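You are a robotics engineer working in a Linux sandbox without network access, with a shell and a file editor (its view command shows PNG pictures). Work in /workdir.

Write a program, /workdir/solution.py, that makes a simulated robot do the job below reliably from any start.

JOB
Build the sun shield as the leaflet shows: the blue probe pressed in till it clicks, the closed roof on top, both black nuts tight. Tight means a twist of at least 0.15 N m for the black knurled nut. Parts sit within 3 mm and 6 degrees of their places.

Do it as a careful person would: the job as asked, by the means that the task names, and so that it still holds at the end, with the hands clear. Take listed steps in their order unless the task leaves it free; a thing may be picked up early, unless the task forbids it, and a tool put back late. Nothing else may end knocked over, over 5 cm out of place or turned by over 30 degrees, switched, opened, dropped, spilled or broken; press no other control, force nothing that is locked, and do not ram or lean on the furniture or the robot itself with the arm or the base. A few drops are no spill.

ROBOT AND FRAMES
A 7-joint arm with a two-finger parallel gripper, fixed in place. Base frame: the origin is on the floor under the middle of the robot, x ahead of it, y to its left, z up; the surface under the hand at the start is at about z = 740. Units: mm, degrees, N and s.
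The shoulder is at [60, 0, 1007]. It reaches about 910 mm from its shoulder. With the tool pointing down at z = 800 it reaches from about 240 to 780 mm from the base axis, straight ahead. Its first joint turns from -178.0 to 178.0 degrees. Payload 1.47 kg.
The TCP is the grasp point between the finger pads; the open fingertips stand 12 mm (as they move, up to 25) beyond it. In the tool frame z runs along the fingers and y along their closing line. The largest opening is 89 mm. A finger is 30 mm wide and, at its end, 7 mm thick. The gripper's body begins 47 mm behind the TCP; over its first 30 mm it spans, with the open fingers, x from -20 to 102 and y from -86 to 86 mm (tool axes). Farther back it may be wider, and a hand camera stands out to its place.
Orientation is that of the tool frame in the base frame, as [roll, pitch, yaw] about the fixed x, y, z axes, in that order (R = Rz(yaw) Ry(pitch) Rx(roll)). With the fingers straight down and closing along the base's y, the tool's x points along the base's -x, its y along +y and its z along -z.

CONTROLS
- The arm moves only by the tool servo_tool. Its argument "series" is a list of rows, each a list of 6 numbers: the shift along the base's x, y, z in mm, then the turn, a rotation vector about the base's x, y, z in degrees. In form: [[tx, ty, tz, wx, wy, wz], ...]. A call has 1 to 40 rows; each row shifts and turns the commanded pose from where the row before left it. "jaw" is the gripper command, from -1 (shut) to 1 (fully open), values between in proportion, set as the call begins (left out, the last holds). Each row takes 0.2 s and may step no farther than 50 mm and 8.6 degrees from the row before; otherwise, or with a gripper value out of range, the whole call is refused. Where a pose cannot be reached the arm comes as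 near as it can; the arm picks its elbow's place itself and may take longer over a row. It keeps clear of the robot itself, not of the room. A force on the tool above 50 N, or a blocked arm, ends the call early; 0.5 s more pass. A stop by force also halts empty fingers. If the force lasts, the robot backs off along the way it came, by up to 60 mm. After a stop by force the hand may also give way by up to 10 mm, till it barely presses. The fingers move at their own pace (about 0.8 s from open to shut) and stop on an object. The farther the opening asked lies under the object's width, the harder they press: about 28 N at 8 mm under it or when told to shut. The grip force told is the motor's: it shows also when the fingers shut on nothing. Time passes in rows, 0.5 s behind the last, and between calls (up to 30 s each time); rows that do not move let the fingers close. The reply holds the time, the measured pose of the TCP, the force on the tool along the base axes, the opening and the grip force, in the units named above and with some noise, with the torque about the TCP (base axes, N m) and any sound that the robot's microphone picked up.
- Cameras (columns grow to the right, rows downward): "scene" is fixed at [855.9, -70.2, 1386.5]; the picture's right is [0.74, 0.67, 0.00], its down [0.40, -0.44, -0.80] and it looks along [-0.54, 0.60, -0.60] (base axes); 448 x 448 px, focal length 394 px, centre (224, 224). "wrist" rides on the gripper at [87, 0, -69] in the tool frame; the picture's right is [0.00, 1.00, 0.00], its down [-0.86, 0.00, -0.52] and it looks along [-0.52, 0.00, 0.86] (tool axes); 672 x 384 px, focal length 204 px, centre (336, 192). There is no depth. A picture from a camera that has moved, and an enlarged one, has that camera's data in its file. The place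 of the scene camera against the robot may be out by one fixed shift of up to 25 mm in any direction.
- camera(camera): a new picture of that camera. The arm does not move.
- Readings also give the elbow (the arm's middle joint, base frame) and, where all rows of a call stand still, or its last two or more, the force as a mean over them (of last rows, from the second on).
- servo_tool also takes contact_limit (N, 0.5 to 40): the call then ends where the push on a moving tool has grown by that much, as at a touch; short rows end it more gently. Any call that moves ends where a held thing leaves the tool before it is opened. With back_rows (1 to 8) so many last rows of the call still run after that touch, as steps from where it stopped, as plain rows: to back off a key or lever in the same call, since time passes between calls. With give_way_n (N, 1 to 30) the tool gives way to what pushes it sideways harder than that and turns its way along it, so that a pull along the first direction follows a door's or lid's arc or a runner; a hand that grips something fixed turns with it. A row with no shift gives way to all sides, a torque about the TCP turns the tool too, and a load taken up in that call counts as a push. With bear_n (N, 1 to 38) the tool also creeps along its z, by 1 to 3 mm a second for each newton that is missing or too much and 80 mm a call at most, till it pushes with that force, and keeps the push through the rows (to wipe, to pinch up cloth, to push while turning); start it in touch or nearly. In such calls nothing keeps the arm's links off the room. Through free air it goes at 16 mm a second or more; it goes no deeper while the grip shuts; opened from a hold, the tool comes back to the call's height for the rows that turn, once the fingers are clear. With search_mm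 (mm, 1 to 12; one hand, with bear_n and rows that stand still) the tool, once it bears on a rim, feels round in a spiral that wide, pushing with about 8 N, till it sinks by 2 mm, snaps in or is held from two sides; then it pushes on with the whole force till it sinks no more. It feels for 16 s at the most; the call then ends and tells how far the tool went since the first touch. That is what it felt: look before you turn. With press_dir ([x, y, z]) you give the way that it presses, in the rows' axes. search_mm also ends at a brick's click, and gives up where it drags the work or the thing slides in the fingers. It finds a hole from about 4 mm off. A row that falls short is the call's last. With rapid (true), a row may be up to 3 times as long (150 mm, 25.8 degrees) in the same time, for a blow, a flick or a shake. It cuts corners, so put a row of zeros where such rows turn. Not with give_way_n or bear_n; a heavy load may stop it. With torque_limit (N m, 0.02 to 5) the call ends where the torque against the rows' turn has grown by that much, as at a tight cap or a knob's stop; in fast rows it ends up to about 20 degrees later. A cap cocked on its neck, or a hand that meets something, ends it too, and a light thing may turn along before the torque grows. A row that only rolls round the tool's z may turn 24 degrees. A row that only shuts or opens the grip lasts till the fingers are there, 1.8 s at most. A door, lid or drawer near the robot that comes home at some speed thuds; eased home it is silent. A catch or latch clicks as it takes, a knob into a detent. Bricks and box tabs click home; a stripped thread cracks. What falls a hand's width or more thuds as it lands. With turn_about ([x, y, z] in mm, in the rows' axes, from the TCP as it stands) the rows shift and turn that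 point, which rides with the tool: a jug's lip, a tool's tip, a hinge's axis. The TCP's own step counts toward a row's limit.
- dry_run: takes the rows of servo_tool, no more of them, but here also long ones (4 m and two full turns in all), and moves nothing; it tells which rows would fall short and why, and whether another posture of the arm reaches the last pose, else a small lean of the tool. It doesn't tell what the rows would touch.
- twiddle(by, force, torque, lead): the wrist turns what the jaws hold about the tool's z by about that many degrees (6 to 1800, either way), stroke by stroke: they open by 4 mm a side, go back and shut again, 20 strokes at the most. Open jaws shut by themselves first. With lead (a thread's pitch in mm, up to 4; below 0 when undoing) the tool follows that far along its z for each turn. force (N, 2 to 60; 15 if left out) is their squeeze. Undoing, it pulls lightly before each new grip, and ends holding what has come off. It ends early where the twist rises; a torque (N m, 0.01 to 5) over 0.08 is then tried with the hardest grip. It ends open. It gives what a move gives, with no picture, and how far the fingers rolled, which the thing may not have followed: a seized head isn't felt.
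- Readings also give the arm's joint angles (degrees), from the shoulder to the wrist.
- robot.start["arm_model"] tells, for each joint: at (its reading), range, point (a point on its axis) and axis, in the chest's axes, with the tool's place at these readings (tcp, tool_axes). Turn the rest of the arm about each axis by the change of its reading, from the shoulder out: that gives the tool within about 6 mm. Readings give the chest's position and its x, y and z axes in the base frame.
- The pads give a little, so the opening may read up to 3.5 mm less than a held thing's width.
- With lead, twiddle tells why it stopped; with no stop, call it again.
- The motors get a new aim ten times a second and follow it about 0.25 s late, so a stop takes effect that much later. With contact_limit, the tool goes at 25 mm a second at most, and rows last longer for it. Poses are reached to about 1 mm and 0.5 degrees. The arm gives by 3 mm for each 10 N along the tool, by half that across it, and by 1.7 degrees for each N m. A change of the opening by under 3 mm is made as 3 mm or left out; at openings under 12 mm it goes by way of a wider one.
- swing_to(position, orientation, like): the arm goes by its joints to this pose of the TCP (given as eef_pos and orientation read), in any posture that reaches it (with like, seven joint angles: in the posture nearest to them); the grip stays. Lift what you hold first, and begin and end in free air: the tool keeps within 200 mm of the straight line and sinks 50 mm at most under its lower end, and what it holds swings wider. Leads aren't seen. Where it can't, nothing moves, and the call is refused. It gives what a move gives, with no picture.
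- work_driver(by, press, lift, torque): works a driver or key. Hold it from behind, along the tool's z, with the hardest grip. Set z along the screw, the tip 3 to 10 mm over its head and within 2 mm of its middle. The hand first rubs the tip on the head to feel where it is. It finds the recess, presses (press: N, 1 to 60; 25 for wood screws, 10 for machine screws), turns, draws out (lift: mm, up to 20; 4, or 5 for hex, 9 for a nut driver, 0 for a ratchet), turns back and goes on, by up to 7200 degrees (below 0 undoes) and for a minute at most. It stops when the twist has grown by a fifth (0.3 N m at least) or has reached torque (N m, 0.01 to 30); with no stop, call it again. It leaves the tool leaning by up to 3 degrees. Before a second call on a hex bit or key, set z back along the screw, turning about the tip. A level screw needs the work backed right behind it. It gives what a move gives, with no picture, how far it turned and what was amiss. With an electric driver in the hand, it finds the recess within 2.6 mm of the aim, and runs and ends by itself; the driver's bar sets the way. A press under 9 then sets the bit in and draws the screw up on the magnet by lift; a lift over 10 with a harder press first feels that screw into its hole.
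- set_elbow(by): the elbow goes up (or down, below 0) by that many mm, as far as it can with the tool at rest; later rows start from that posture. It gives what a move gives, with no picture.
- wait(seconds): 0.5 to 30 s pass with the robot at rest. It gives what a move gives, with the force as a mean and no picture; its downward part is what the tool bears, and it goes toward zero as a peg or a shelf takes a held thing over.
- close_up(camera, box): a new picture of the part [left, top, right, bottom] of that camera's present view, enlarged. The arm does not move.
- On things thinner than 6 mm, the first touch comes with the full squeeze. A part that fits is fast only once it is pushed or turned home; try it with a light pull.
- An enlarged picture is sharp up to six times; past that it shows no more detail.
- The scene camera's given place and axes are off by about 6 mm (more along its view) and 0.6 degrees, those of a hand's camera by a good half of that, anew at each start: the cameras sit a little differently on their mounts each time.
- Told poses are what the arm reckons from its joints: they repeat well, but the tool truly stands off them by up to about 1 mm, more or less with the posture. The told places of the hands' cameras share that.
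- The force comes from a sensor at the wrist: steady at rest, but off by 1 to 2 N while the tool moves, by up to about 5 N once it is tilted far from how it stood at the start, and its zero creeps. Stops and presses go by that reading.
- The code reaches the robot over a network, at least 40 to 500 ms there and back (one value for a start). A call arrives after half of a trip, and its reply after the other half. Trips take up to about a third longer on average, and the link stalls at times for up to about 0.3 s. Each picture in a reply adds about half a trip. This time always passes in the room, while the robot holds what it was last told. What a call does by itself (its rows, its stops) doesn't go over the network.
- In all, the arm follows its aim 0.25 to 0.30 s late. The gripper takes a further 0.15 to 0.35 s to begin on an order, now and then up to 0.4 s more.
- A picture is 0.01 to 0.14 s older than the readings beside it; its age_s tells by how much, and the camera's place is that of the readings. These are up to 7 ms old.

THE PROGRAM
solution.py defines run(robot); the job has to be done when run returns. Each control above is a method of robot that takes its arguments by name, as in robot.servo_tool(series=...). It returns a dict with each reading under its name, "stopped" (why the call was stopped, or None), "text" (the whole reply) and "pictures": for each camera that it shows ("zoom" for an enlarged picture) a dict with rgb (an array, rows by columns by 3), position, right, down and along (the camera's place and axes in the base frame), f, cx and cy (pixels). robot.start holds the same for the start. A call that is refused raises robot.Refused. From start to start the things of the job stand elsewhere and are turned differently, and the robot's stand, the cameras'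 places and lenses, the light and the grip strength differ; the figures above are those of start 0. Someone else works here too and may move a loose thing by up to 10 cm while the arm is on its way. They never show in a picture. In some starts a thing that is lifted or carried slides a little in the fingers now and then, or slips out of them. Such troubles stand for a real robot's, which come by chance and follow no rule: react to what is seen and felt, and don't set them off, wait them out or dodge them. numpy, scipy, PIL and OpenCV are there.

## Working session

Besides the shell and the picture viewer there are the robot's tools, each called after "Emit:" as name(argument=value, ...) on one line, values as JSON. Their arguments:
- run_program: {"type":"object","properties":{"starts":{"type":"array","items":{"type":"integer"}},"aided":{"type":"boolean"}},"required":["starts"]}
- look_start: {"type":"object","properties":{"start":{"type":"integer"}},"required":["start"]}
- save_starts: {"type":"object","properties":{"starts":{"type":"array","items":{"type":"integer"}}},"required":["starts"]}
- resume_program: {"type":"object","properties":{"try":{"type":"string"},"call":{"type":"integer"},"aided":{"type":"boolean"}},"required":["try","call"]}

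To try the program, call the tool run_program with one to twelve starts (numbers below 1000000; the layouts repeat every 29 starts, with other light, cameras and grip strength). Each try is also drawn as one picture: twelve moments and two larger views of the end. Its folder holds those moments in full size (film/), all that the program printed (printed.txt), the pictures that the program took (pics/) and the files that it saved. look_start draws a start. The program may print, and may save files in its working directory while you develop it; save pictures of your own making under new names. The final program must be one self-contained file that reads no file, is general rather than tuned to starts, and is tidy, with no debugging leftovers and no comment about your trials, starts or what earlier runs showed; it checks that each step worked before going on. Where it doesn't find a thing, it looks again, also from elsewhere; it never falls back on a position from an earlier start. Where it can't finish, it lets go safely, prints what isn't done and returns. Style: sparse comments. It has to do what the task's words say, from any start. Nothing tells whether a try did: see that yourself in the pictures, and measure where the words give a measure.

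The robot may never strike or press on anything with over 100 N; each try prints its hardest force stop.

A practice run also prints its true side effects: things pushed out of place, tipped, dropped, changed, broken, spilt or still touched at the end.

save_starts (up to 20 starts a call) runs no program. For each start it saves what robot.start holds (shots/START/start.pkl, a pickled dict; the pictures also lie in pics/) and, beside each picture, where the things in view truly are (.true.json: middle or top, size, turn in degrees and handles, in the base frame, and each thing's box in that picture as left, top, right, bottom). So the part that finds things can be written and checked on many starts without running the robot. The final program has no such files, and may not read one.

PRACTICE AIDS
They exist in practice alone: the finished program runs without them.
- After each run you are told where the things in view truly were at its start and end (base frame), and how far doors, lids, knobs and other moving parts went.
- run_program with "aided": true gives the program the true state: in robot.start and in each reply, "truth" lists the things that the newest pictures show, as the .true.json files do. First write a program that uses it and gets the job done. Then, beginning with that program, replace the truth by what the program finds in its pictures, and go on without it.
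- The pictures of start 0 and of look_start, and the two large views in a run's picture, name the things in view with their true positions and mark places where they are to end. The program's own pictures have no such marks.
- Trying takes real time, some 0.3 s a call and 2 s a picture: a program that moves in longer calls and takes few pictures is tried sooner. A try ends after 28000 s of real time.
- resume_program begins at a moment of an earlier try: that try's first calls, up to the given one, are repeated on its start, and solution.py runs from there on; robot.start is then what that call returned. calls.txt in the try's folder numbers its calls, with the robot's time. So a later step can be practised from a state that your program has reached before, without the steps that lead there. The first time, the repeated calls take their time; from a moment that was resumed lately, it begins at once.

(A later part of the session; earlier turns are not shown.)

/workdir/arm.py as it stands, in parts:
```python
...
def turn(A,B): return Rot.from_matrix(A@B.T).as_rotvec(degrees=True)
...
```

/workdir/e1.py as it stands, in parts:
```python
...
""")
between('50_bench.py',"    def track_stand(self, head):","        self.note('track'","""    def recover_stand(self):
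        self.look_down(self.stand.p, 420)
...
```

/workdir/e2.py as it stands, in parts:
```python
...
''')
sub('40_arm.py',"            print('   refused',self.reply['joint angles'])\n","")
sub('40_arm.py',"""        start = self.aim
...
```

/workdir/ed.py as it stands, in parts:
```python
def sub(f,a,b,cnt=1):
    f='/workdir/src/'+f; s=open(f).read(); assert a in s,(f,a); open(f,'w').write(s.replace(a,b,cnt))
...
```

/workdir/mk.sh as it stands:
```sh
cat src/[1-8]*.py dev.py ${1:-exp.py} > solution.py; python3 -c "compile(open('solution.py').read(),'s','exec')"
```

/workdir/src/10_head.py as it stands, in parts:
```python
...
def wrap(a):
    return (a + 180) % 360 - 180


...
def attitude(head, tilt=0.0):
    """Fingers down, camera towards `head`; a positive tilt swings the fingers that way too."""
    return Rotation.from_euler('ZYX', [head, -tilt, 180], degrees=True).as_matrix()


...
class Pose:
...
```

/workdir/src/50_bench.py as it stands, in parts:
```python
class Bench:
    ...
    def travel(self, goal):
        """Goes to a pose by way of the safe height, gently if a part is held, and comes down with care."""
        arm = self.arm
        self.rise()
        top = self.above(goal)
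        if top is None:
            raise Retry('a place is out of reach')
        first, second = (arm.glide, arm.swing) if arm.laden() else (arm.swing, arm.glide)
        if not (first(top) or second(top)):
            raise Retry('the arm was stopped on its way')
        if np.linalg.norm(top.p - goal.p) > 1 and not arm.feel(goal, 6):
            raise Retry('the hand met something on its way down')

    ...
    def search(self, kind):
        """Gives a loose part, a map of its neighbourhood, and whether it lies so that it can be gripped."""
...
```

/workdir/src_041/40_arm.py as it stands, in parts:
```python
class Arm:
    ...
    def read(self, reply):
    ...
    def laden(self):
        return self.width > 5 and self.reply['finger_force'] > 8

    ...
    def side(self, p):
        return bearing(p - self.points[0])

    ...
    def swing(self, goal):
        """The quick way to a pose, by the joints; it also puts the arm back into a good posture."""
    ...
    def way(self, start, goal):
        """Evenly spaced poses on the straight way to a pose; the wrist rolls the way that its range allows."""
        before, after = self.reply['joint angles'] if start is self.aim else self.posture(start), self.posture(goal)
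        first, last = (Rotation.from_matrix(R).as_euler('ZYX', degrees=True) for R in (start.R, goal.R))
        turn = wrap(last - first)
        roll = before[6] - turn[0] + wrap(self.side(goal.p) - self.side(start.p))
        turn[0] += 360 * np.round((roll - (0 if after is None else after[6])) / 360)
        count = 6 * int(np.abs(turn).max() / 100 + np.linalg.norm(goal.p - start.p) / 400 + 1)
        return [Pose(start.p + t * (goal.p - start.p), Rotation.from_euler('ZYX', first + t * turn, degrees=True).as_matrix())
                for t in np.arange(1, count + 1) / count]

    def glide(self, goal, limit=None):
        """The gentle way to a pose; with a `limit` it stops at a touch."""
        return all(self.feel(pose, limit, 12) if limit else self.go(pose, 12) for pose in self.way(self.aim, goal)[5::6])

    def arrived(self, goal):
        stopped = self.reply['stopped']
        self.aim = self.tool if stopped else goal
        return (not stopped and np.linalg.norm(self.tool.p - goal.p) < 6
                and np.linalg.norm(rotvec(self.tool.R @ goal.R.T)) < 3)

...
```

View /workdir/pics/a.png

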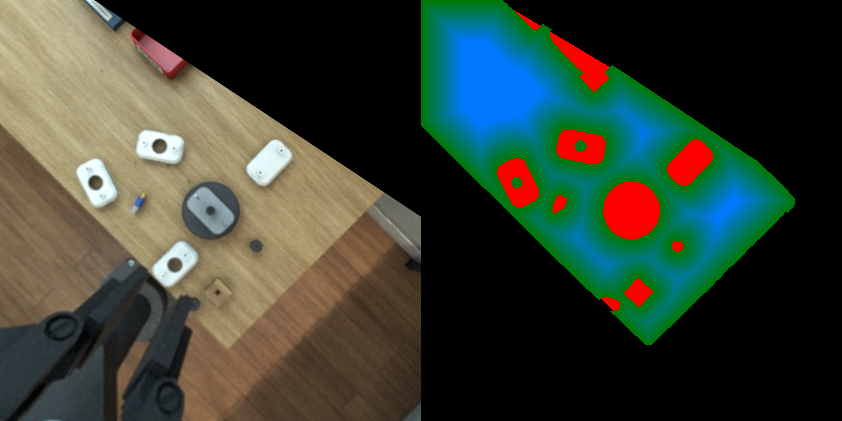

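```bash
cd /workdir; python3 - <<'E'
import glob,re,collections,numpy as np
C=collections.Counter(); n=0
for d in sorted(glob.glob('runs/03[0-8]*')+glob.glob('runs/043*')):
    try: T=open(d+'/trace.txt').readlines(); P=open(d+'/printed.txt').read()
    except: continue
    if 'sun shield is built' not in P and 'Stopped' not in P: continue
    n+=1
    for l in P.split('\n'):
        if l.startswith('Trouble'): C[re.sub(r'first |second |third ','',l[13:])]+=1
        if l.startswith('Stopped'): print(d,l[:70])
print(n)
for k,v in C.most_common(): print(v,k)
E
```

```text
runs/031_start116 Stopped, as too many attempts failed. Not done: the third ring, the ro
runs/031_start117 Stopped, as too many attempts failed. Not done: the second ring, the t
runs/031_start118 Stopped, as no loose probe was found. Not done: the probe, the first r
runs/031_start119 Stopped, as no loose probe was found. Not done: the probe, the first r
runs/031_start95 Stopped, as too many attempts failed. Not done: the first ring, the se
runs/031_start96 Stopped, as no loose nut was found. Not done: the second nut.
runs/031_start97 Stopped, as no loose probe was found. Not done: the probe, the first r
runs/031_start98 Stopped, as too many attempts failed. Not done: the probe, the first r
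runs/032_start125 Stopped, as no usable nut was found. Not done: the second nut.
runs/032_start146 Stopped, as no usable probe was found. Not done: the probe, the first 
runs/034_start153 Stopped, as too many attempts failed. Not done: the first nut, the sec
runs/034_start154 Stopped, as too many attempts failed. Not done: the second nut.
runs/038_start213 Stopped, as no usable probe was found. Not done: the probe, the first 
runs/043_start298 Stopped, as no usable roof was found. Not done: the roof, the first nu
59
17 the ring: test drop.
17 the ring: the ring has moved.
15 the probe: test drop.
13 the ring: the ring lies out of reach.
10 the probe: the probe has moved.
10 the ring: it slipped out of the fingers.
10 the nut: it slipped out of the fingers.
8 the roof: it slipped out of the fingers.
7 the nut: the nut lies out of reach.
7 the nut: the nut does not get tight.
6 the probe: it slipped out of the fingers.
3 the probe: the fingers met something.
2 the roof: test drop.
2 the nut: test drop.
2 the roof: the roof stayed on the bench.
2 the nut: the nut has moved.
1 the ring: the ring sits badly in the fingers.
1 the probe: the fingers missed the probe.
1 the ring: the ring does not go down.
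1 the probe: the probe stayed on the bench.
1 the ring: the ring stayed on the bench.
```

```bash
cd /workdir; rm -rf src_044; cp -r src src_044; sh mk.sh
```

```text
(no output)
```

Emit:
run_program(starts=[348,349,350,351,352,353,354,355,356,357,358,359], aided=true)

```text
start 348: the program ran to its end; ended at 966 s after 469 calls; force stops 0; side effects: none; picture: runs/045_start348/film.png
truly, at the start (base frame, mm): white louvre ring middle [195.0, 510.0, 749.0], turned 85.0 degrees; white louvre ring middle [402.0, 599.0, 749.0], turned 79.0 degrees; white louvre ring middle [517.0, 552.0, 749.0], turned -158.0 degrees; white shield roof middle [622.0, 389.0, 749.0], turned -67.0 degrees; blue air probe middle [417.0, 307.0, 747.0], turned 98.0 degrees; black knurled nut middle [255.0, 412.0, 747.0], turned -58.0 degrees; black knurled nut middle [504.0, 341.0, 747.0], turned 129.0 degrees; wooden probe holder middle [468.0, 260.0, 747.0], turned -45.0 degrees
truly, at the end (base frame, mm): white louvre ring middle [454.0, 423.0, 831.0], turned 135.0 degrees; white louvre ring middle [454.0, 423.0, 813.0], turned 135.0 degrees; white louvre ring middle [455.0, 423.0, 795.0], turned -45.0 degrees; white shield roof middle [454.0, 423.0, 849.0], turned -45.0 degrees; black knurled nut middle [433.0, 444.0, 865.0], turned -120.0 degrees; black knurled nut middle [475.0, 402.0, 865.0], turned 43.0 degrees; shield stand middle [454.0, 423.0, 805.0], turned -45.0 degrees; wooden probe holder middle [468.0, 260.0, 747.0], turned -45.0 degrees; shield leaflet middle [707.0, 684.0, 873.0], turned -42.0 degrees; scrap tray middle [364.0, 753.0, 754.0], turned -45.0 degrees
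The sun shield is built.

start 349: the program ran to its end; ended at 1083 s after 514 calls; force stops 0; side effects: none; picture: runs/045_start349/film.png
truly, at the start (base frame, mm): white louvre ring middle [211.0, 359.0, 749.0], turned -71.0 degrees; white louvre ring middle [292.0, 587.0, 749.0], turned -5.0 degrees; white louvre ring middle [453.0, 534.0, 749.0], turned -106.0 degrees; white shield roof middle [480.0, 380.0, 749.0], turned -175.0 degrees; blue air probe middle [386.0, 338.0, 747.0], turned 167.0 degrees; black knurled nut middle [380.0, 238.0, 747.0], turned 150.0 degrees; black knurled nut middle [440.0, 295.0, 747.0], turned -71.0 degrees; shield stand middle [313.0, 423.0, 805.0], turned -45.0 degrees; wooden probe holder middle [327.0, 260.0, 747.0], turned -45.0 degrees
truly, at the end (base frame, mm): white louvre ring middle [312.0, 423.0, 795.0], turned -45.0 degrees; white louvre ring middle [312.0, 423.0, 813.0], turned 135.0 degrees; white louvre ring middle [312.0, 423.0, 831.0], turned -45.0 degrees; white shield roof middle [312.0, 423.0, 849.0], turned -45.0 degrees; black knurled nut middle [291.0, 444.0, 865.0], turned 120.0 degrees; black knurled nut middle [334.0, 402.0, 865.0], turned -128.0 degrees; shield stand middle [312.0, 423.0, 805.0], turned -45.0 degrees; wooden probe holder middle [327.0, 260.0, 747.0], turned -45.0 degrees; shield leaflet middle [570.0, 688.0, 873.0], turned -48.0 degrees; scrap tray middle [223.0, 753.0, 754.0], turned -45.0 degrees
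Trouble with the probe: the probe has moved.
The sun shield is built.

start 350: the program ran to its end; ended at 1032 s after 448 calls; force stops 0; side effects: none; picture: runs/045_start350/film.png
truly, at the start (base frame, mm): white louvre ring middle [140.0, 420.0, 749.0], turned 149.0 degrees; white louvre ring middle [180.0, 601.0, 749.0], turned 70.0 degrees; white louvre ring middle [450.0, 487.0, 749.0], turned 133.0 degrees; white shield roof middle [214.0, 306.0, 749.0], turned 105.0 degrees; blue air probe middle [458.0, 304.0, 747.0], turned 105.0 degrees; black knurled nut middle [224.0, 503.0, 747.0], turned -131.0 degrees; black knurled nut middle [397.0, 223.0, 747.0], turned -155.0 degrees; wooden probe holder middle [327.0, 260.0, 747.0], turned -45.0 degrees; shield stand middle [313.0, 423.0, 805.0], turned -45.0 degrees
truly, at the end (base frame, mm): white louvre ring middle [312.0, 422.0, 813.0], turned 135.0 degrees; white louvre ring middle [313.0, 423.0, 831.0], turned 135.0 degrees; white louvre ring middle [313.0, 423.0, 795.0], turned 135.0 degrees; white shield roof middle [312.0, 422.0, 849.0], turned 135.0 degrees; black knurled nut middle [333.0, 402.0, 865.0], turned 108.0 degrees; black knurled nut middle [291.0, 444.0, 865.0], turned 93.0 degrees; shield stand middle [312.0, 423.0, 805.0], turned -45.0 degrees; wooden probe holder middle [327.0, 260.0, 747.0], turned -45.0 degrees; shield leaflet middle [550.0, 691.0, 873.0], turned -46.0 degrees; scrap tray middle [223.0, 753.0, 754.0], turned -45.0 degrees
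Trouble with the second ring: the ring has moved.
The sun shield is built.

start 351: the program ran to its end; ended at 971 s after 473 calls; force stops 0; side effects: none; picture: runs/045_start351/film.png
truly, at the start (base frame, mm): white louvre ring middle [265.0, 482.0, 749.0], turned -65.0 degrees; white louvre ring middle [357.0, 550.0, 749.0], turned -41.0 degrees; white louvre ring middle [453.0, 593.0, 749.0], turned 117.0 degrees; white shield roof middle [634.0, 423.0, 749.0], turned -164.0 degrees; blue air probe middle [428.0, 283.0, 747.0], turned 40.0 degrees; black knurled nut middle [387.0, 356.0, 747.0], turned -77.0 degrees; black knurled nut middle [586.0, 538.0, 747.0], turned 85.0 degrees
truly, at the end (base frame, mm): white louvre ring middle [453.0, 423.0, 831.0], turned -45.0 degrees; white louvre ring middle [454.0, 423.0, 795.0], turned -45.0 degrees; white louvre ring middle [454.0, 422.0, 813.0], turned 135.0 degrees; white shield roof middle [453.0, 423.0, 849.0], turned -46.0 degrees; black knurled nut middle [475.0, 401.0, 865.0], turned 73.0 degrees; black knurled nut middle [433.0, 444.0, 865.0], turned -1.0 degrees; shield stand middle [454.0, 422.0, 805.0], turned -46.0 degrees; wooden probe holder middle [468.0, 260.0, 747.0], turned -45.0 degrees; shield leaflet middle [696.0, 683.0, 873.0], turned -51.0 degrees; scrap tray middle [364.0, 753.0, 754.0], turned -45.0 degrees
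Trouble with the probe: the probe has moved.
The sun shield is built.

start 352: the program ran to its end; ended at 1121 s after 502 calls; force stops 0; side effects: none; picture: runs/045_start352/film.png
truly, at the start (base frame, mm): white louvre ring middle [154.0, 549.0, 749.0], turned 116.0 degrees; white louvre ring middle [282.0, 622.0, 749.0], turned 169.0 degrees; white louvre ring middle [312.0, 385.0, 749.0], turned -136.0 degrees; white shield roof middle [502.0, 590.0, 749.0], turned -134.0 degrees; blue air probe middle [238.0, 509.0, 747.0], turned -120.0 degrees; black knurled nut middle [349.0, 305.0, 747.0], turned 117.0 degrees; black knurled nut middle [475.0, 422.0, 747.0], turned 11.0 degrees; wooden probe holder middle [397.0, 331.0, 747.0], turned -45.0 degrees
truly, at the end (base frame, mm): white louvre ring middle [382.0, 495.0, 831.0], turned 135.0 degrees; white louvre ring middle [382.0, 495.0, 813.0], turned -45.0 degrees; white louvre ring middle [383.0, 495.0, 795.0], turned -45.0 degrees; white shield roof middle [383.0, 495.0, 849.0], turned -45.0 degrees; black knurled nut middle [361.0, 516.0, 865.0], turned 101.0 degrees; black knurled nut middle [403.0, 473.0, 865.0], turned 42.0 degrees; shield stand middle [382.0, 494.0, 805.0], turned -45.0 degrees; wooden probe holder middle [397.0, 331.0, 747.0], turned -45.0 degrees; scrap tray middle [293.0, 824.0, 754.0], turned -45.0 degrees; shield leaflet middle [645.0, 769.0, 873.0], turned -43.0 degrees
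Trouble with the first nut: it slipped out of the fingers.
The sun shield is built.

start 353: the program ran to its end; ended at 983 s after 421 calls; force stops 0; side effects: none; picture: runs/045_start353/film.png
truly, at the start (base frame, mm): white louvre ring middle [207.0, 510.0, 749.0], turned -42.0 degrees; white louvre ring middle [315.0, 550.0, 749.0], turned 57.0 degrees; white louvre ring middle [307.0, 330.0, 749.0], turned -44.0 degrees; white shield roof middle [479.0, 520.0, 749.0], turned 38.0 degrees; blue air probe middle [547.0, 332.0, 747.0], turned -21.0 degrees; black knurled nut middle [269.0, 433.0, 747.0], turned -58.0 degrees; black knurled nut middle [524.0, 290.0, 747.0], turned 140.0 degrees; shield stand middle [419.0, 387.0, 805.0], turned -45.0 degrees; wooden probe holder middle [433.0, 225.0, 747.0], turned -45.0 degrees; scrap tray middle [329.0, 718.0, 754.0], turned -45.0 degrees
truly, at the end (base frame, mm): white louvre ring middle [418.0, 388.0, 831.0], turned -45.0 degrees; white louvre ring middle [418.0, 388.0, 813.0], turned 135.0 degrees; white louvre ring middle [418.0, 387.0, 795.0], turned -45.0 degrees; white shield roof middle [418.0, 388.0, 849.0], turned 135.0 degrees; black knurled nut middle [397.0, 409.0, 865.0], turned -119.0 degrees; black knurled nut middle [440.0, 367.0, 865.0], turned 112.0 degrees; shield stand middle [419.0, 388.0, 805.0], turned -45.0 degrees; wooden probe holder middle [433.0, 225.0, 747.0], turned -45.0 degrees; shield leaflet middle [665.0, 651.0, 873.0], turned -49.0 degrees; scrap tray middle [329.0, 718.0, 754.0], turned -45.0 degrees
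The sun shield is built.

start 354: the program ran to its end; ended at 962 s after 432 calls; force stops 0; side effects: none; picture: runs/045_start354/film.png
truly, at the start (base frame, mm): white louvre ring middle [395.0, 248.0, 749.0], turned 111.0 degrees; white louvre ring middle [578.0, 457.0, 749.0], turned 139.0 degrees; white louvre ring middle [380.0, 446.0, 749.0], turned -94.0 degrees; white shield roof middle [691.0, 314.0, 749.0], turned 10.0 degrees; blue air probe middle [509.0, 73.0, 747.0], turned -1.0 degrees; black knurled nut middle [342.0, 356.0, 747.0], turned -28.0 degrees; black knurled nut middle [556.0, 222.0, 747.0], turned -61.0 degrees; shield stand middle [489.0, 317.0, 805.0], turned -45.0 degrees; wooden probe holder middle [503.0, 154.0, 747.0], turned -45.0 degrees; scrap tray middle [400.0, 647.0, 754.0], turned -45.0 degrees
truly, at the end (base frame, mm): white louvre ring middle [489.0, 316.0, 795.0], turned -45.0 degrees; white louvre ring middle [489.0, 316.0, 813.0], turned 135.0 degrees; white louvre ring middle [490.0, 316.0, 831.0], turned 135.0 degrees; white shield roof middle [490.0, 317.0, 849.0], turned -45.0 degrees; black knurled nut middle [468.0, 338.0, 865.0], turned -97.0 degrees; black knurled nut middle [510.0, 296.0, 865.0], turned -9.0 degrees; shield stand middle [489.0, 317.0, 805.0], turned -45.0 degrees; wooden probe holder middle [503.0, 154.0, 747.0], turned -45.0 degrees; shield leaflet middle [736.0, 573.0, 873.0], turned -44.0 degrees; scrap tray middle [400.0, 647.0, 754.0], turned -45.0 degrees
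The sun shield is built.

start 355: the program ran to its end; ended at 1123 s after 474 calls; force stops 0; side effects: none; picture: runs/045_start355/film.png
truly, at the start (base frame, mm): white louvre ring middle [489.0, 508.0, 749.0], turned 155.0 degrees; white louvre ring middle [192.0, 425.0, 749.0], turned 26.0 degrees; white louvre ring middle [274.0, 515.0, 749.0], turned -50.0 degrees; white shield roof middle [501.0, 363.0, 749.0], turned -40.0 degrees; blue air probe middle [608.0, 403.0, 747.0], turned 8.0 degrees; black knurled nut middle [347.0, 620.0, 747.0], turned 53.0 degrees; black knurled nut middle [524.0, 430.0, 747.0], turned 40.0 degrees; shield stand middle [383.0, 423.0, 805.0], turned -45.0 degrees
truly, at the end (base frame, mm): white louvre ring middle [383.0, 423.0, 795.0], turned -45.0 degrees; white louvre ring middle [383.0, 423.0, 831.0], turned 135.0 degrees; white louvre ring middle [383.0, 423.0, 813.0], turned -45.0 degrees; white shield roof middle [383.0, 423.0, 849.0], turned 135.0 degrees; black knurled nut middle [361.0, 444.0, 865.0], turned -14.0 degrees; black knurled nut middle [403.0, 402.0, 865.0], turned -2.0 degrees; shield stand middle [382.0, 423.0, 805.0], turned -45.0 degrees; wooden probe holder middle [397.0, 260.0, 747.0], turned -45.0 degrees; scrap tray middle [293.0, 753.0, 754.0], turned -45.0 degrees; shield leaflet middle [648.0, 701.0, 873.0], turned -42.0 degrees
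Trouble with the first nut: the nut has moved.
The sun shield is built.

start 356: the program ran to its end; ended at 1084 s after 496 calls; force stops 0; side effects: none; picture: runs/045_start356/film.png
truly, at the start (base frame, mm): white louvre ring middle [283.0, 480.0, 749.0], turned -78.0 degrees; white louvre ring middle [584.0, 545.0, 749.0], turned 169.0 degrees; white louvre ring middle [331.0, 658.0, 749.0], turned 89.0 degrees; white shield roof middle [541.0, 407.0, 749.0], turned 157.0 degrees; blue air probe middle [644.0, 403.0, 747.0], turned -71.0 degrees; black knurled nut middle [552.0, 633.0, 747.0], turned -87.0 degrees; black knurled nut middle [561.0, 302.0, 747.0], turned 7.0 degrees; shield stand middle [454.0, 494.0, 805.0], turned -45.0 degrees; wooden probe holder middle [468.0, 331.0, 747.0], turned -45.0 degrees; scrap tray middle [364.0, 824.0, 754.0], turned -45.0 degrees
truly, at the end (base frame, mm): white louvre ring middle [454.0, 493.0, 795.0], turned -44.0 degrees; white louvre ring middle [454.0, 493.0, 831.0], turned 136.0 degrees; white louvre ring middle [454.0, 493.0, 813.0], turned 136.0 degrees; white shield roof middle [454.0, 493.0, 849.0], turned -44.0 degrees; black knurled nut middle [475.0, 472.0, 865.0], turned -148.0 degrees; black knurled nut middle [432.0, 514.0, 865.0], turned -36.0 degrees; shield stand middle [453.0, 493.0, 805.0], turned -44.0 degrees; wooden probe holder middle [468.0, 331.0, 747.0], turned -45.0 degrees; shield leaflet middle [688.0, 747.0, 873.0], turned -41.0 degrees; scrap tray middle [364.0, 824.0, 754.0], turned -45.0 degrees
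Trouble with the third ring: the ring stayed on the bench.
The sun shield is built.

start 357: the program ran to its end; ended at 1146 s after 572 calls; force stops 0; side effects: none; picture: runs/045_start357/film.png
truly, at the start (base frame, mm): white louvre ring middle [193.0, 586.0, 749.0], turned 62.0 degrees; white louvre ring middle [348.0, 640.0, 749.0], turned 42.0 degrees; white louvre ring middle [529.0, 475.0, 749.0], turned 29.0 degrees; white shield roof middle [308.0, 373.0, 749.0], turned 84.0 degrees; blue air probe middle [463.0, 573.0, 747.0], turned 3.0 degrees; black knurled nut middle [444.0, 306.0, 747.0], turned -36.0 degrees; black knurled nut middle [489.0, 393.0, 747.0], turned -43.0 degrees
truly, at the end (base frame, mm): white louvre ring middle [383.0, 494.0, 831.0], turned 136.0 degrees; white louvre ring middle [383.0, 494.0, 813.0], turned 136.0 degrees; white louvre ring middle [383.0, 494.0, 795.0], turned 136.0 degrees; white shield roof middle [383.0, 494.0, 849.0], turned 136.0 degrees; black knurled nut middle [361.0, 515.0, 865.0], turned -87.0 degrees; black knurled nut middle [404.0, 473.0, 865.0], turned -82.0 degrees; shield stand middle [383.0, 494.0, 805.0], turned -44.0 degrees; wooden probe holder middle [397.0, 331.0, 747.0], turned -45.0 degrees; shield leaflet middle [634.0, 755.0, 873.0], turned -44.0 degrees; scrap tray middle [293.0, 824.0, 754.0], turned -45.0 degrees
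Trouble with the probe: a move fell short.
The sun shield is built.

start 358: the program ran to its end; ended at 127 s after 89 calls; force stops 0; side effects: none; picture: runs/045_start358/film.png
truly, at the start (base frame, mm): white louvre ring middle [203.0, 457.0, 749.0], turned 141.0 degrees; white louvre ring middle [244.0, 309.0, 749.0], turned 92.0 degrees; white louvre ring middle [340.0, 551.0, 749.0], turned -131.0 degrees; white shield roof middle [449.0, 480.0, 749.0], turned 126.0 degrees; blue air probe middle [447.0, 260.0, 747.0], turned 140.0 degrees; black knurled nut middle [509.0, 318.0, 747.0], turned -101.0 degrees; black knurled nut middle [460.0, 338.0, 747.0], turned 143.0 degrees; shield stand middle [348.0, 387.0, 805.0], turned -45.0 degrees; wooden probe holder middle [362.0, 225.0, 747.0], turned -45.0 degrees; shield leaflet middle [616.0, 665.0, 873.0], turned -45.0 degrees
truly, at the end (base frame, mm): white louvre ring middle [203.0, 457.0, 749.0], turned 141.0 degrees; white louvre ring middle [244.0, 309.0, 749.0], turned 92.0 degrees; white louvre ring middle [340.0, 551.0, 749.0], turned -131.0 degrees; white shield roof middle [449.0, 480.0, 749.0], turned 126.0 degrees; blue air probe middle [399.0, 256.0, 748.0], turned 70.0 degrees; black knurled nut middle [509.0, 318.0, 747.0], turned -101.0 degrees; black knurled nut middle [460.0, 338.0, 747.0], turned 143.0 degrees; shield stand middle [348.0, 387.0, 805.0], turned -45.0 degrees; wooden probe holder middle [362.0, 225.0, 747.0], turned -45.0 degrees; shield leaflet middle [616.0, 665.0, 873.0], turned -45.0 degrees
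Trouble with the probe: the arm was stopped on its way.
Trouble with the probe: the arm was stopped on its way.
Trouble with the probe: the arm was stopped on its way.
Trouble with the probe: the arm was stopped on its way.
Trouble with the probe: the arm was stopped on its way.
Trouble with the probe: the arm was stopped on its way.
Trouble with the probe: the arm was stopped on its way.
Trouble with the probe: the arm was stopped on its way.
Stopped, as too many attempts failed. Not done: the probe, the first ring, the second ring, the third ring, the roof, the first nut, the second nut.

start 359: the program ran to its end; ended at 1033 s after 492 calls; force stops 0; side effects: none; picture: runs/045_start359/film.png
truly, at the start (base frame, mm): white louvre ring middle [290.0, 303.0, 749.0], turned 135.0 degrees; white louvre ring middle [268.0, 583.0, 749.0], turned 54.0 degrees; white louvre ring middle [208.0, 409.0, 749.0], turned 16.0 degrees; white shield roof middle [568.0, 335.0, 749.0], turned -11.0 degrees; blue air probe middle [351.0, 324.0, 747.0], turned 147.0 degrees; black knurled nut middle [489.0, 170.0, 747.0], turned 172.0 degrees; black knurled nut middle [310.0, 461.0, 747.0], turned -66.0 degrees; shield stand middle [419.0, 387.0, 805.0], turned -45.0 degrees; wooden probe holder middle [433.0, 225.0, 747.0], turned -45.0 degrees; scrap tray middle [329.0, 718.0, 754.0], turned -45.0 degrees
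truly, at the end (base frame, mm): white louvre ring middle [418.0, 388.0, 795.0], turned 134.0 degrees; white louvre ring middle [418.0, 388.0, 831.0], turned 134.0 degrees; white louvre ring middle [418.0, 388.0, 813.0], turned 134.0 degrees; white shield roof middle [418.0, 388.0, 849.0], turned 134.0 degrees; black knurled nut middle [397.0, 409.0, 865.0], turned 138.0 degrees; black knurled nut middle [439.0, 366.0, 865.0], turned -143.0 degrees; shield stand middle [418.0, 388.0, 805.0], turned -46.0 degrees; wooden probe holder middle [433.0, 225.0, 747.0], turned -45.0 degrees; scrap tray middle [329.0, 718.0, 754.0], turned -45.0 degrees; shield leaflet middle [685.0, 667.0, 873.0], turned -43.0 degrees
Trouble with the third ring: it slipped out of the fingers.
Trouble with the second nut: it slipped out of the fingers.
The sun shield is built.
```

```bash
cd /workdir; grep -v " pic " runs/045_start358/trace.txt | sed -n '26,75p' | sed 's/F \[[^]]*\] \[[^]]*\] //' | cut -c1-290
```

```text
43.4 locate probe [450.   258.27 747.88] [0.15 0.16 0.  ] [-0.77  0.64  0.  ] 1.0
39 45.3 servo feel<pick<fetch {'contact_limit': 5} [450.2, 258.5, 768.1] [-179.9, 0.0, 140.6] w 24.2 0.0 [  32   19    1  129   -1   32 -107] 
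45.3 locate probe [450.04 258.4  747.88] [0.04 0.13 0.  ] [-0.77  0.64  0.  ] 0.9540229885057471
41 46.9 servo hold_still<jaws<pick {'jaw': -1.0} [450.1, 258.5, 768.1] [-179.9, 0.0, 140.6] w 14.8 28.1 [  32   19    1  129   -1   32 -107] 
42 48.3 servo go<move<pick  [449.8, 258.0, 796.1] [-180.0, 0.0, 140.6] w 14.8 28.0 [  32   16    2  129   -1   36 -107] 
43 51.5 servo feel<<genexpr><glide {'contact_limit': 8} [433.9, 271.7, 797.7] [-180.0, 0.1, 170.4] w 14.8 27.7 [  29   14    7  130   -3   36 -132] 
44 54.6 servo feel<touch_down<put_down {'contact_limit': 4} [434.1, 271.6, 768.1] [-180.0, 0.1, 170.3] w 14.8 27.9 [  29   19    7  130   -4   31 -131] ["stopped in row 11: the force on the tool changed by as much as was asked; the commanded pose now lies on the row's line, as far along as
54.6 put down [434.2  271.22 766.81] 2.7616561723890527
45 56.0 servo hold_still<jaws<release {'jaw': -0.46} [434.0, 271.6, 768.1] [-180.0, 0.1, 170.3] w 23.8 0.0 [  29   19    7  130   -4   31 -131] 
46 58.2 servo go<rise<put_down  [433.9, 271.4, 945.8] [-180.0, 0.1, 170.3] w 23.8 0.0 [  27    0    9  121    0   59 -134] 
47 61.7 swing swing<travel<look_down  [306.2, 334.7, 1067.2] [179.8, -15.9, 53.4] w 23.8 0.0 [ 54 -25  -1 130  -1  60   1] 
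49 63.9 swing swing<travel<look_down  [374.6, 214.3, 946.0] [180.0, -15.9, 34.1] w 23.8 0.0 [ 34 -27   0 151   0  40   0] 
63.9 locate probe [430.69 250.99 747.88] [-0.51 -0.22  0.  ] [-0.99  0.17  0.  ] 1.0
63.9 grip probe 15 True 0 0 3.0 170.3646580360653
52 65.1 servo hold_still<jaws<pick {'jaw': -0.46} [374.3, 214.8, 944.8] [179.8, -15.9, 34.2] w 23.8 0.1 [ 34 -27   0 152   0  40   0] 
53 67.9 swing swing<travel<pick  [419.4, 252.9, 945.1] [-180.0, 28.0, 170.4] w 23.8 0.1 [  44  -14   -1  142  -36   40 -102] 
54 73.7 servo feel<travel<pick {'contact_limit': 6} [419.5, 253.3, 816.0] [179.9, 28.0, 170.3] w 23.8 0.1 [ 39   4  -1 145 -62  23 -76] 
73.7 locate probe [430.05 251.76 747.88] [-0.64  0.76  0.  ] [-0.99  0.17  0.  ] 0.9545454545454546
56 75.9 servo feel<pick<fetch {'contact_limit': 5} [418.3, 253.8, 789.8] [179.9, 27.9, 170.3] w 23.8 0.1 [ 39   9  -1 143 -69  21 -68] 
75.9 locate probe [430.78 251.67 747.88] [ 0.73 -0.09  0.  ] [-0.99  0.17  0.  ] 0.896551724137931
58 77.8 servo feel<pick<fetch {'contact_limit': 5} [419.0, 253.8, 770.3] [179.9, 27.9, 170.3] w 23.8 0.0 [ 40  13  -2 142 -75  20 -62] 
77.8 locate probe [430.78 251.62 747.88] [-0.   -0.05  0.  ] [-0.99  0.15  0.  ] 0.6904761904761905
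60 79.3 servo hold_still<jaws<pick {'jaw': -1.0} [419.0, 253.7, 770.5] [179.9, 27.9, 170.3] w 14.8 28.1 [ 40  13  -2 142 -75  20 -62] 
61 80.8 servo go<move<pick  [418.6, 253.7, 797.9] [179.9, 27.9, 170.4] w 14.8 27.9 [ 39   7  -1 144 -67  22 -71] 
80.8 route 2 [154.67 -37.22  36.16] [100.   0.  48.] [  0.   0. 179.] 2021.7606162060067
62 85.6 servo feel<<genexpr><glide {'contact_limit': 8} [412.6, 247.1, 800.0] [179.9, -17.0, 107.9] w 14.8 27.8 [  19    9   11  139   29   32 -103] 
63 88.4 servo feel<<genexpr><glide {'contact_limit': 8} [405.8, 240.7, 800.7] [-179.7, -62.2, 44.8] w 14.8 27.8 [  12    5   16  160  161   48 -176] 
64 91.4 servo feel<<genexpr><glide {'contact_limit': 8} [401.3, 299.9, 800.4] [-179.8, -62.1, 45.0] w 14.8 27.7 [  51    9  -11  154  172   46 -176] 
65 93.2 servo go<carry<plug_in  [401.2, 299.7, 931.5] [-179.8, -62.1, 45.0] w 14.8 28.0 [  38  -15    4  150  168   18 -169] 
66 95.1 servo go<carry<plug_in  [330.6, 370.4, 931.4] [-179.9, -62.1, 45.0] w 14.8 27.8 [  -5  -28   66  148  176   15 -147] 
67 98.3 servo feel<carry<plug_in {'contact_limit': 6} [330.9, 369.7, 873.4] [-179.8, -62.1, 44.9] w 14.8 27.9 [ -22  -38   89  151  175   26 -133] ["out of reach, approached as far as the arm can: row 13 (row 13: the arm would meet the robot's body; short by 5.0 mm and 0.0 degrees)"]
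98.3 high route
68 100.3 servo go<rise<travel  [331.0, 370.1, 1032.3] [-179.7, -62.1, 44.9] w 14.8 27.8 [  15  -30   47  141  149   -1 -124] 
69 101.2 servo go<<genexpr><glide  [330.9, 370.0, 1031.9] [-179.8, -62.1, 44.9] w 14.8 27.6 [  15  -30   48  141  149   -1 -124] 
70 104.6 servo go<<genexpr><glide  [367.9, 329.6, 1008.8] [176.0, -24.4, 98.7] w 14.8 28.1 [ 171  -82  -57  106  103  -95 -176] ['out of reach, approached as far as the arm can: row 10 (row 10: joint 6, 7 at its end (1 is at the shoulder); short by 7.0 mm and 7.0 degrees)']
71 106.1 servo go<<genexpr><glide  [368.0, 329.3, 1009.0] [176.0, -24.6, 98.6] w 14.8 28.0 [ 170  -82  -57  106  103  -94 -176] ['out of reach, approached as far as the arm can: row 1 (row 1: joint 6, 7 at its end (1 is at the shoulder); short by 7.0 mm and 7.0 degrees)']
72 107.5 servo go<<genexpr><glide  [368.0, 329.3, 1009.0] [176.0, -24.6, 98.6] w 14.8 28.1 [ 170  -82  -57  106  103  -94 -176] 
73 109.0 servo go<<genexpr><glide  [368.0, 329.3, 1009.0] [176.0, -24.6, 98.6] w 14.8 28.0 [ 170  -82  -57  106  103  -94 -176] 
74 110.4 servo go<<genexpr><glide  [368.0, 329.3, 1009.0] [176.0, -24.6, 98.6] w 14.8 27.9 [ 170  -82  -57  106  103  -94 -176] 
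75 111.9 servo go<<genexpr><glide  [368.1, 329.3, 1009.0] [176.0, -24.6, 98.6] w 14.8 27.9 [ 170  -82  -57  106  103  -94 -176] 
76 113.4 servo go<<genexpr><glide  [368.0, 329.3, 1009.0] [176.0, -24.6, 98.6] w 14.8 27.1 [ 170  -82  -57  106  103  -94 -176] 
77 114.9 servo go<<genexpr><glide  [368.0, 329.3, 1009.0] [176.0, -24.6, 98.6] w 14.8 27.7 [ 170  -82  -57  106  103  -94 -176] 
78 123.6 servo feel<touch_down<set_down_here {'contact_limit': 4} [367.5, 329.7, 832.8] [175.6, -24.4, 98.8] w 14.8 27.8 [ 159  -85  -80  123   93  -72 -174] 
79 124.8 servo hold_still<jaws<release {'jaw': -0.46} [367.5, 329.7, 832.9] [175.6, -24.4, 98.8] w 23.8 0.0 [ 159  -85  -80  123   93  -72 -174] 
80 127.1 servo go<rise<withdraw  [367.1, 329.0, 1008.9] [175.6, -24.4, 98.7] w 23.8 0.1 [ 170  -82  -57  107  103  -95 -175] 
```

```bash
cd /workdir; grep -n "out of reach\|blocked\|stopped" runs/045_start357/trace.txt | grep -v "as much as\|torque grew" | sed 's/F \[[^]]*\] \[[^]]*\] //' | cut -c1-330 | head; grep -c "out of reach" runs/045*/trace.txt runs/043*/trace.txt | grep -v ":0"; grep -c "high route" runs/045*/trace.txt | grep -v ":0"
```

```text
574:436 797.0 twidd screw<fasten<attempt {'by': 360, 'torque': 0.13, 'lead': 0.7} [403.8, 471.7, 887.4] [-180.0, -0.2, 27.4] w 35.1 0.1 [61 26 -8 96  4 58 24] ['fingers rolled: 17.0', 'strokes: 2', 'stopped: the twist at the wrist rose to the torque asked for']
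715:548 1114.3 twidd screw<fasten<attempt {'by': 360, 'torque': 0.13, 'lead': 0.7} [361.0, 514.4, 888.0] [-179.8, -0.1, 32.3] w 35.1 0.0 [ 46  29  17  92 -10  60  33] ['fingers rolled: 2.0', 'strokes: 2', 'stopped: the twist at the wrist rose to the torque asked for']
runs/045_start358/trace.txt:3
runs/045_start358/trace.txt:1
```

```bash
cd /workdir; cat > t_post.py <<'E'
import glob,re,sys,numpy as np
for d in sorted(sum([glob.glob('runs/%s*'%a) for a in sys.argv[1:]],[])):
    T=open(d+'/trace.txt').readlines()
    st=[l for l in T if ' stand [' in l][0].split('[')[1].split()[:2]
    ks=[k for k,l in enumerate(T) if 'go<carry<plug_in' in l]
    if not ks: continue
    k=ks[0]
    while ' route ' not in T[k]: k-=1
    out=[]
    for l in T[k-1:]:
        m=re.search(r'\] \[([-\d., ]*)\] F.* w [\d.]+ [\d.-]+ \[([^\]]*)\]',l)
        if m:
            o=np.array(m.group(1).split(','),float); j=np.array(m.group(2).split(),int)
            out.append('%d/%d:%d,%d,%d,%d'%(-o[1],o[2],j[2],j[4],j[5],j[6]))
        if 'feel<carry' in l: break
    print(d[-3:],int(float(st[0])),int(float(st[1])),' '.join(out))
E
python3 t_post.py 043 045; grep -n "Trouble" runs/045_start357/printed.txt; grep -v " pic " runs/045_start357/trace.txt | awk '/ route /{c++} c==1' | head -32 | sed 's/F \[[^]]*\] \[[^]]*\] //' | cut -c1-170
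```

```text
290 453 422 -28/97:3,-20,68,-28 0/45:1,0,39,15 0/45:0,0,43,11 0/45:1,0,59,12 61/45:-56,-14,-47,28 61/44:-46,-9,-59,35
291 312 422 -27/167:-1,-39,41,-86 -14/105:0,-12,67,-45 0/44:-7,6,49,8 0/45:-7,4,61,9 61/44:-16,-143,29,154 61/45:-15,-150,38,167
292 313 423 -27/105:2,-27,64,-41 0/45:4,-1,35,5 0/45:4,0,54,4 62/45:91,-10,-42,53 62/45:116,3,-55,56
293 453 422 -28/40:0,-1,92,-3 0/44:2,-1,54,-10 0/44:3,-3,62,3 0/44:4,-3,74,3 62/45:-26,-2,-48,11 62/45:-22,-1,-58,14
294 382 494 -28/-74:7,34,17,120 17/-14:-11,-16,46,104 62/44:-30,-144,40,175 62/44:-32,-139,35,161 62/44:-22,-155,27,171
295 418 388 -28/-21:-1,21,81,40 0/44:4,-3,48,-10 0/44:6,-2,39,-6 0/44:7,0,56,-7 62/45:-44,-3,-49,12 62/45:-35,-3,-64,22
296 488 316 -28/-1:0,4,76,6 0/44:11,-6,41,-15 0/44:12,-2,57,-17 61/45:13,155,21,-161 61/45:11,162,34,-172
297 383 424 -27/-36:3,31,58,67 17/4:-13,-13,36,72 62/45:-66,-5,-38,79 62/45:-55,11,-60,64 62/45:-54,19,-56,33 62/45:-55,-2,-57,36
298 454 491 -27/-70:1,31,61,82 17/-12:-14,-12,34,66 62/44:-63,-9,-72,67 62/44:-74,-21,-68,68 62/44:-71,-22,-53,71
299 382 493 -28/137:3,-27,74,-49 -14/91:1,-6,74,-18 0/45:-4,4,50,24 0/45:-5,4,46,19 0/45:-7,3,61,19 61/45:-25,-148,19,158 61/45:-14,-156,30,170
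300 348 387 -27/140:1,-37,52,-65 -14/92:-1,-12,59,-43 0/44:-5,3,42,-10 0/45:-2,1,35,-3 0/45:-2,0,54,-2 62/45:108,9,-50,15 62/45:129,4,-65,37
301 419 387 -28/146:0,-42,44,-53 -28/146:-7,-50,35,-60 16/95:5,36,22,-86 61/44:38,17,-91,-24 62/45:49,26,-80,-21 62/45:43,14,-65,-25
348 454 422 -28/128:-1,-34,52,-49 62/44:11,-6,-76,-10 61/44:13,-5,-65,-6 61/44:16,8,-56,-10
349 311 422 -27/22:-1,13,65,16 -27/22:-3,11,66,12 0/44:0,0,35,5 0/44:1,0,54,4 62/44:91,-8,-42,51 62/44:117,4,-55,56
350 312 422 -28/104:2,-27,64,-41 0/45:4,-1,36,5 0/45:5,0,55,4 61/45:91,-9,-42,51 61/45:116,3,-55,56
351 454 421 -28/12:1,9,88,18 0/44:3,-2,45,-12 0/44:4,-3,43,-5 0/44:5,-2,59,-6 62/45:24,12,-46,-12 62/45:21,9,-59,-14
352 383 493 -28/-149:-3,-56,21,-87 17/127:16,20,30,-81 62/45:59,27,-95,-49 62/46:63,39,-86,-42 61/45:56,33,-69,-44
353 418 387 -27/-21:-1,21,80,40 0/44:4,-3,48,-11 0/44:6,-2,39,-6 0/44:7,-1,56,-7 62/45:-40,-2,-49,10 62/45:-35,-4,-65,22
354 489 316 -28/0:-1,4,76,6 0/45:10,-6,41,-15 0/44:12,-2,57,-17 61/45:12,154,21,-160 62/45:10,162,34,-172
355 383 423 -27/-51:4,25,72,71 -28/-51:5,33,51,53 17/-3:-2,-34,24,83 61/45:2,-150,48,171 61/44:2,-146,36,162 61/44:-4,-163,30,170
356 454 492 -28/-71:0,32,61,82 17/-13:-15,-11,34,66 62/44:-64,-10,-72,68 61/44:-74,-21,-68,68 62/44:-71,-22,-53,72
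357 383 492 -28/-57:2,32,54,83 -28/-57:2,38,48,61 17/-6:-12,-24,29,84 62/44:-23,-143,41,172 61/44:-24,-138,35,159 61/45:-23,-155,26,170
358 347 386 -27/170:-1,-67,22,-71 17/107:11,29,32,-103 62/44:16,161,48,-176 62/45:-11,172,46,-176 62/45:4,168,18,-169 62/45:66,176,15,-147 62/44:89,175,26,-133
359 417 387 -28/146:0,-42,44,-53 -28/146:-7,-50,35,-60 16/96:4,36,23,-86 62/44:38,17,-91,-24 62/45:49,26,-80,-21 62/45:44,14,-65,-25
1:Trouble with the probe: a move fell short.
90.2 route 2 [ 16.01 105.63  36.26] [-50.  -86.6  48. ] [  0.   0. 109.] 1918.676048342756
62 100.2 servo feel<<genexpr><glide {'contact_limit': 8} [463.5, 352.7, 797.8] [-180.0, 28.0, -57.0] w 14.8 27.3 [ 31  28   2 112  38  48  61] 
63 105.3 servo feel<<genexpr><glide {'contact_limit': 8} [367.1, 401.3, 799.2] [-180.0, -17.1, -6.3] w 14.8 27.9 [ 68  18 -12 127 -24  29  84] 
64 110.3 servo feel<<genexpr><glide {'contact_limit': 8} [269.5, 450.6, 800.7] [-179.9, -62.0, 44.5] w 14.8 27.5 [  97   17  -23  143 -143   41  172] 
65 111.6 servo go<carry<plug_in  [270.1, 450.3, 860.4] [-179.9, -61.9, 44.4] w 14.8 27.6 [  96    5  -24  145 -138   35  159] 
66 116.3 servo feel<carry<plug_in {'contact_limit': 6} [366.2, 477.0, 860.7] [-179.9, -61.9, 45.0] w 14.8 27.1 [  83   16  -23  130 -155   26  170] 
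67 117.9 servo feel<carry<plug_in {'contact_limit': 6} [366.3, 476.7, 840.5] [-179.9, -61.9, 44.9] w 14.8 27.7 [  78   18  -18  130 -156   30  172] 
117.9 held [ 0.14  0.   25.18] [-0.51 -0.22 -0.29 -0.05  0.18 -0.03] 0.8133333333333334 [-0.51 -0.22 -0.29 -0.05  0.18 -0.03] 0.8133333333333334
117.9 socket [ 0.53 -0.32  0.  ] 0.5849056603773585
69 119.8 servo hold_still<tare<enter  [366.3, 476.7, 840.8] [-179.9, -61.9, 44.9] w 14.8 27.9 [  78   18  -18  130 -156   30  172] 
119.8 held [-0.28 -0.22 24.78] [-0.19 -0.01  0.22 -0.02 -0.06 -0.01] 0.72 [ 3.07 -0.01  2.59  0.02 11.47  0.01] 0.7702702702702703
71 121.6 servo go<move<settle  [365.2, 475.3, 835.1] [-179.7, -50.4, 44.5] w 14.8 28.0 [  68   19  -12  123 -147   13  158] 
72 122.5 servo go<move<settle  [366.9, 475.2, 835.2] [-179.7, -50.5, 44.5] w 14.8 28.0 [  68   19  -11  123 -147   13  159] 
73 123.5 servo go<move<settle  [366.8, 476.1, 836.1] [-179.7, -50.5, 44.5] w 14.8 28.4 [  68   19  -12  123 -146   13  158] 
74 124.4 servo go<move<settle  [367.6, 476.4, 834.8] [-179.7, -50.4, 44.5] w 14.8 27.9 [  68   20  -11  122 -147   13  159] 
75 125.9 servo press<enter<plug_in  [367.7, 476.7, 833.7] [-179.7, -50.6, 44.5] w 14.8 27.5 [  68   20  -11  122 -147   13  159] 
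76 127.5 servo press<enter<plug_in  [367.8, 476.7, 833.8] [-179.7, -50.4, 44.7] w 14.8 27.7 [  68   20  -11  122 -147   13  159] 
77 129.0 servo press<enter<plug_in  [367.8, 476.7, 833.7] [-179.7, -50.5, 44.7] w 14.8 28.2 [  68   20  -11  122 -148   13  159] 
78 130.5 servo press<enter<plug_in  [367.7, 476.7, 833.6] [-179.7, -50.7, 44.6] w 14.4 28.1 [  68   20  -11  122 -148   14  159] 
79 131.4 servo go<press<enter  [367.7, 476.3, 833.9] [-179.7, -50.1, 44.7] w 14.4 27.8 [  67   20  -11  122 -147   13  158] 
131.4 enter [0. 0. 0.] [ 0.45 -0.17 77.87] [0.08 1.5  1.76]
80 132.3 servo go<move<enter  [367.5, 475.5, 835.7] [-179.8, -50.0, 44.7] w 14.4 27.7 [  68   19  -11  122 -146   12  158] 
132.3 held [ 2.65 -0.23 27.52] [ 2.3  -0.03 -2.89  0.03  1.9   0.01] 0.7105263157894737 [ 2.35 -0.02 -2.94  0.04  1.92  0.02] 0.72
82 133.7 servo go<move<settle  [368.6, 477.7, 834.5] [179.9, -48.6, 44.9] w 14.4 27.9 [  68   20  -12  121 -144   10  155] 
83 134.6 servo go<move<settle  [368.6, 477.5, 834.4] [179.8, -48.8, 44.9] w 14.4 27.6 [  68   20  -12  121 -144   10  155] 
84 135.6 servo go<move<settle  [368.5, 477.5, 834.4] [179.8, -48.9, 45.0] w 14.4 27.9 [  68   20  -12  121 -144   11  155] 
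85 137.1 servo press<enter<plug_in  [368.3, 477.5, 834.4] [179.8, -49.0, 44.9] w 14.4 27.6 [  68   20  -12  121 -144   11  156] 
86 138.6 servo press<enter<plug_in  [368.4, 477.7, 834.4] [179.8, -48.9, 45.0] w 14.4 27.7 [  68   20  -12  121 -144   11  156] 
87 140.1 servo press<enter<plug_in  [369.0, 478.3, 833.9] [179.8, -49.1, 45.0] w 14.4 27.9 [  68   20  -12  121 -144   11  156] 
88 141.0 servo go<press<enter  [368.5, 477.9, 834.1] [179.8, -48.6, 45.0] w 14.4 27.7 [  68   20  -12  121 -144   10  155] 
141.0 enter [-0.54  0.59  0.  ] [-0.06  0.65 79.63] [2.38 1.9  2.46]
89 141.9 servo go<move<enter  [367.9, 477.2, 834.3] [179.8, -48.6, 45.1] w 14.4 28.0 [  68   20  -12  121 -144   10  155] 
```

```bash
cd /workdir; python3 - <<'E'
from ed import *
sub('40_arm.py','''        roll = before[6] - turn[0] + wrap(self.side(goal.p) - self.side(start.p))
        turn[0] += 360 * np.round((roll - (0 if after is None else after[6])) / 360)
''','''        roll = before[4] + before[6] - turn[0] + wrap(self.side(goal.p) - self.side(start.p))
        turn[0] += 360 * np.round((roll - (0 if after is None else after[4] + after[6])) / 360)
''')
sub('40_arm.py','''    def arrived(self, goal):''','''    def reach(self, goal):
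        """Goes to a pose through free air, gently if a part is held, and untwists the arm if it has to."""
        if self.laden() and self.glide(goal):
            angles = self.reply['joint angles']
            if abs(angles[2]) < 60 and abs(angles[4]) < 110:
                return True
        if self.swing(goal):
            return True
        self.glide(Pose(self.aim.p, attitude(self.side(self.aim.p))))
        return self.swing(goal) or self.glide(goal)

    def arrived(self, goal):''')
sub('50_bench.py','''        first, second = (arm.glide, arm.swing) if arm.laden() else (arm.swing, arm.glide)
        if not (first(top) or second(top)):
''','''        if not arm.reach(top):
''')
E
python3 - <<'E'
import glob,re,numpy as np
np.set_printoptions(precision=1,suppress=True,linewidth=200)
rows=[]
for d in sorted(glob.glob('runs/03[3-8]*')+glob.glob('runs/04[0135]*')):
    T=open(d+'/trace.txt').readlines(); kind=None
    for l in T:
        if ' grip ' in l: kind=l.split()[2]
        m=re.match(r'([\d.]+) held \[(.*)\] \[(.*)\] ([\d.]+) \[(.*)\] ([\d.]+)',l)
        if m: rows.append((d[5:],kind,float(m[1]),np.array(m[3].split(),float),float(m[4]),np.array(m[5].split(),float),float(m[6])))
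for k in ('probe','nut','ring','roof'):
    R=[r for r in rows if r[1]==k]; print(k,len(R),'base match pct',np.percentile([r[4] for r in R],[1,5,25,50])*100)
    for r in R:
        if r[6]>r[4]+0.02 and (abs(r[5]-r[3])[[0,2]].max()>1 or abs(r[5]-r[3])[4]>2) or abs(r[3])[[0,2]].max()>3 or abs(r[3][4])>4: print('  ',r[0],r[2],r[3][[0,2,4]],round(r[4],2),r[5][[0,2,4]],round(r[6],2))
E
```

```text
probe 134 base match pct [65.3 69.3 80.3 84.2]
   045_start351 128.9 [ 0.7 -0.7  0.2] 0.72 [ 5.8  0.1 14.2] 0.76
   045_start357 119.8 [-0.2  0.2 -0.1] 0.72 [ 3.1  2.6 11.5] 0.77
   045_start357 141.9 [ 1.6 -1.4 -0.3] 0.69 [ 0.4 -0.1 -0.8] 0.72
nut 196 base match pct [54.9 60.  70.  78. ]
   034_start154 732.5 [-2.7  4.   0.2] 0.51 [-2.9  4.2 -0.1] 0.5
   034_start174 380.5 [-0.9  1.5  2.4] 0.64 [-1.2  2.3  5.5] 0.67
   038_start203 582.4 [-1.2  2.2  6.2] 0.62 [-1.3  3.  10. ] 0.67
   038_start203 601.9 [ 0.2 -1.5 -5. ] 0.74 [ 0.1 -1.5 -5. ] 0.74
   038_start210 472.8 [-0.3 -0.  -0.9] 0.55 [-0.6  1.2  2.2] 0.61
   043_start290 444.4 [-0.5  0.8  4.4] 0.63 [-0.5  1.2  6.3] 0.69
   043_start290 742.4 [-0.2 -0.  -1. ] 0.7 [-0.2  0.5  1.1] 0.73
ring 147 base match pct [45.7 75.6 78.8 80. ]
   034_start178 168.7 [-1.   4.4 -3.3] 0.79 [-1.   4.5 -3.3] 0.79
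   034_start178 230.7 [-0.8  4.  -1.6] 0.79 [-0.8  4.  -1.6] 0.79
   038_start203 307.1 [-0.3  3.9 -1.6] 0.8 [-0.3  3.9 -1.6] 0.81
   038_start205 200.2 [-0.1  4.  -2. ] 0.82 [-0.1  4.  -2. ] 0.82
   038_start214 270.6 [ 0.3  4.3 -2.6] 0.78 [ 0.4  4.3 -2.7] 0.8
   043_start296 150.7 [ -3.3   2.9 -11.5] 0.36 [ 0.5  5.2 -2.5] 0.75
   045_start349 244.3 [-5.5  3.4 -4.6] 0.29 [ 1.2  4.5 -2.7] 0.81
   045_start359 217.8 [-2.2  5.5 -1.1] 0.57 [-5.1  9.4 -7. ] 0.59
roof 48 base match pct [47.1 63.2 79.5 81.1]
   034_start178 377.0 [-4.   6.9 -2.7] 0.67 [-1.8  6.  -4.5] 0.81
   034_start179 430.8 [-4.7  6.1  0.9] 0.52 [ 0.1  5.  -3. ] 0.81
   038_start205 374.8 [ -4.5   3.6 -11.4] 0.43 [-0.8  5.8 -2.7] 0.83
   038_start206 412.3 [-0.4  3.9 -1.9] 0.85 [-0.5  4.  -2. ] 0.86
   038_start208 413.9 [-0.   4.1 -1.8] 0.81 [-0.1  4.1 -1.9] 0.81
   043_start296 361.1 [-1.9  4.8  0.2] 0.61 [-5.2  9.5 -6.2] 0.61
```

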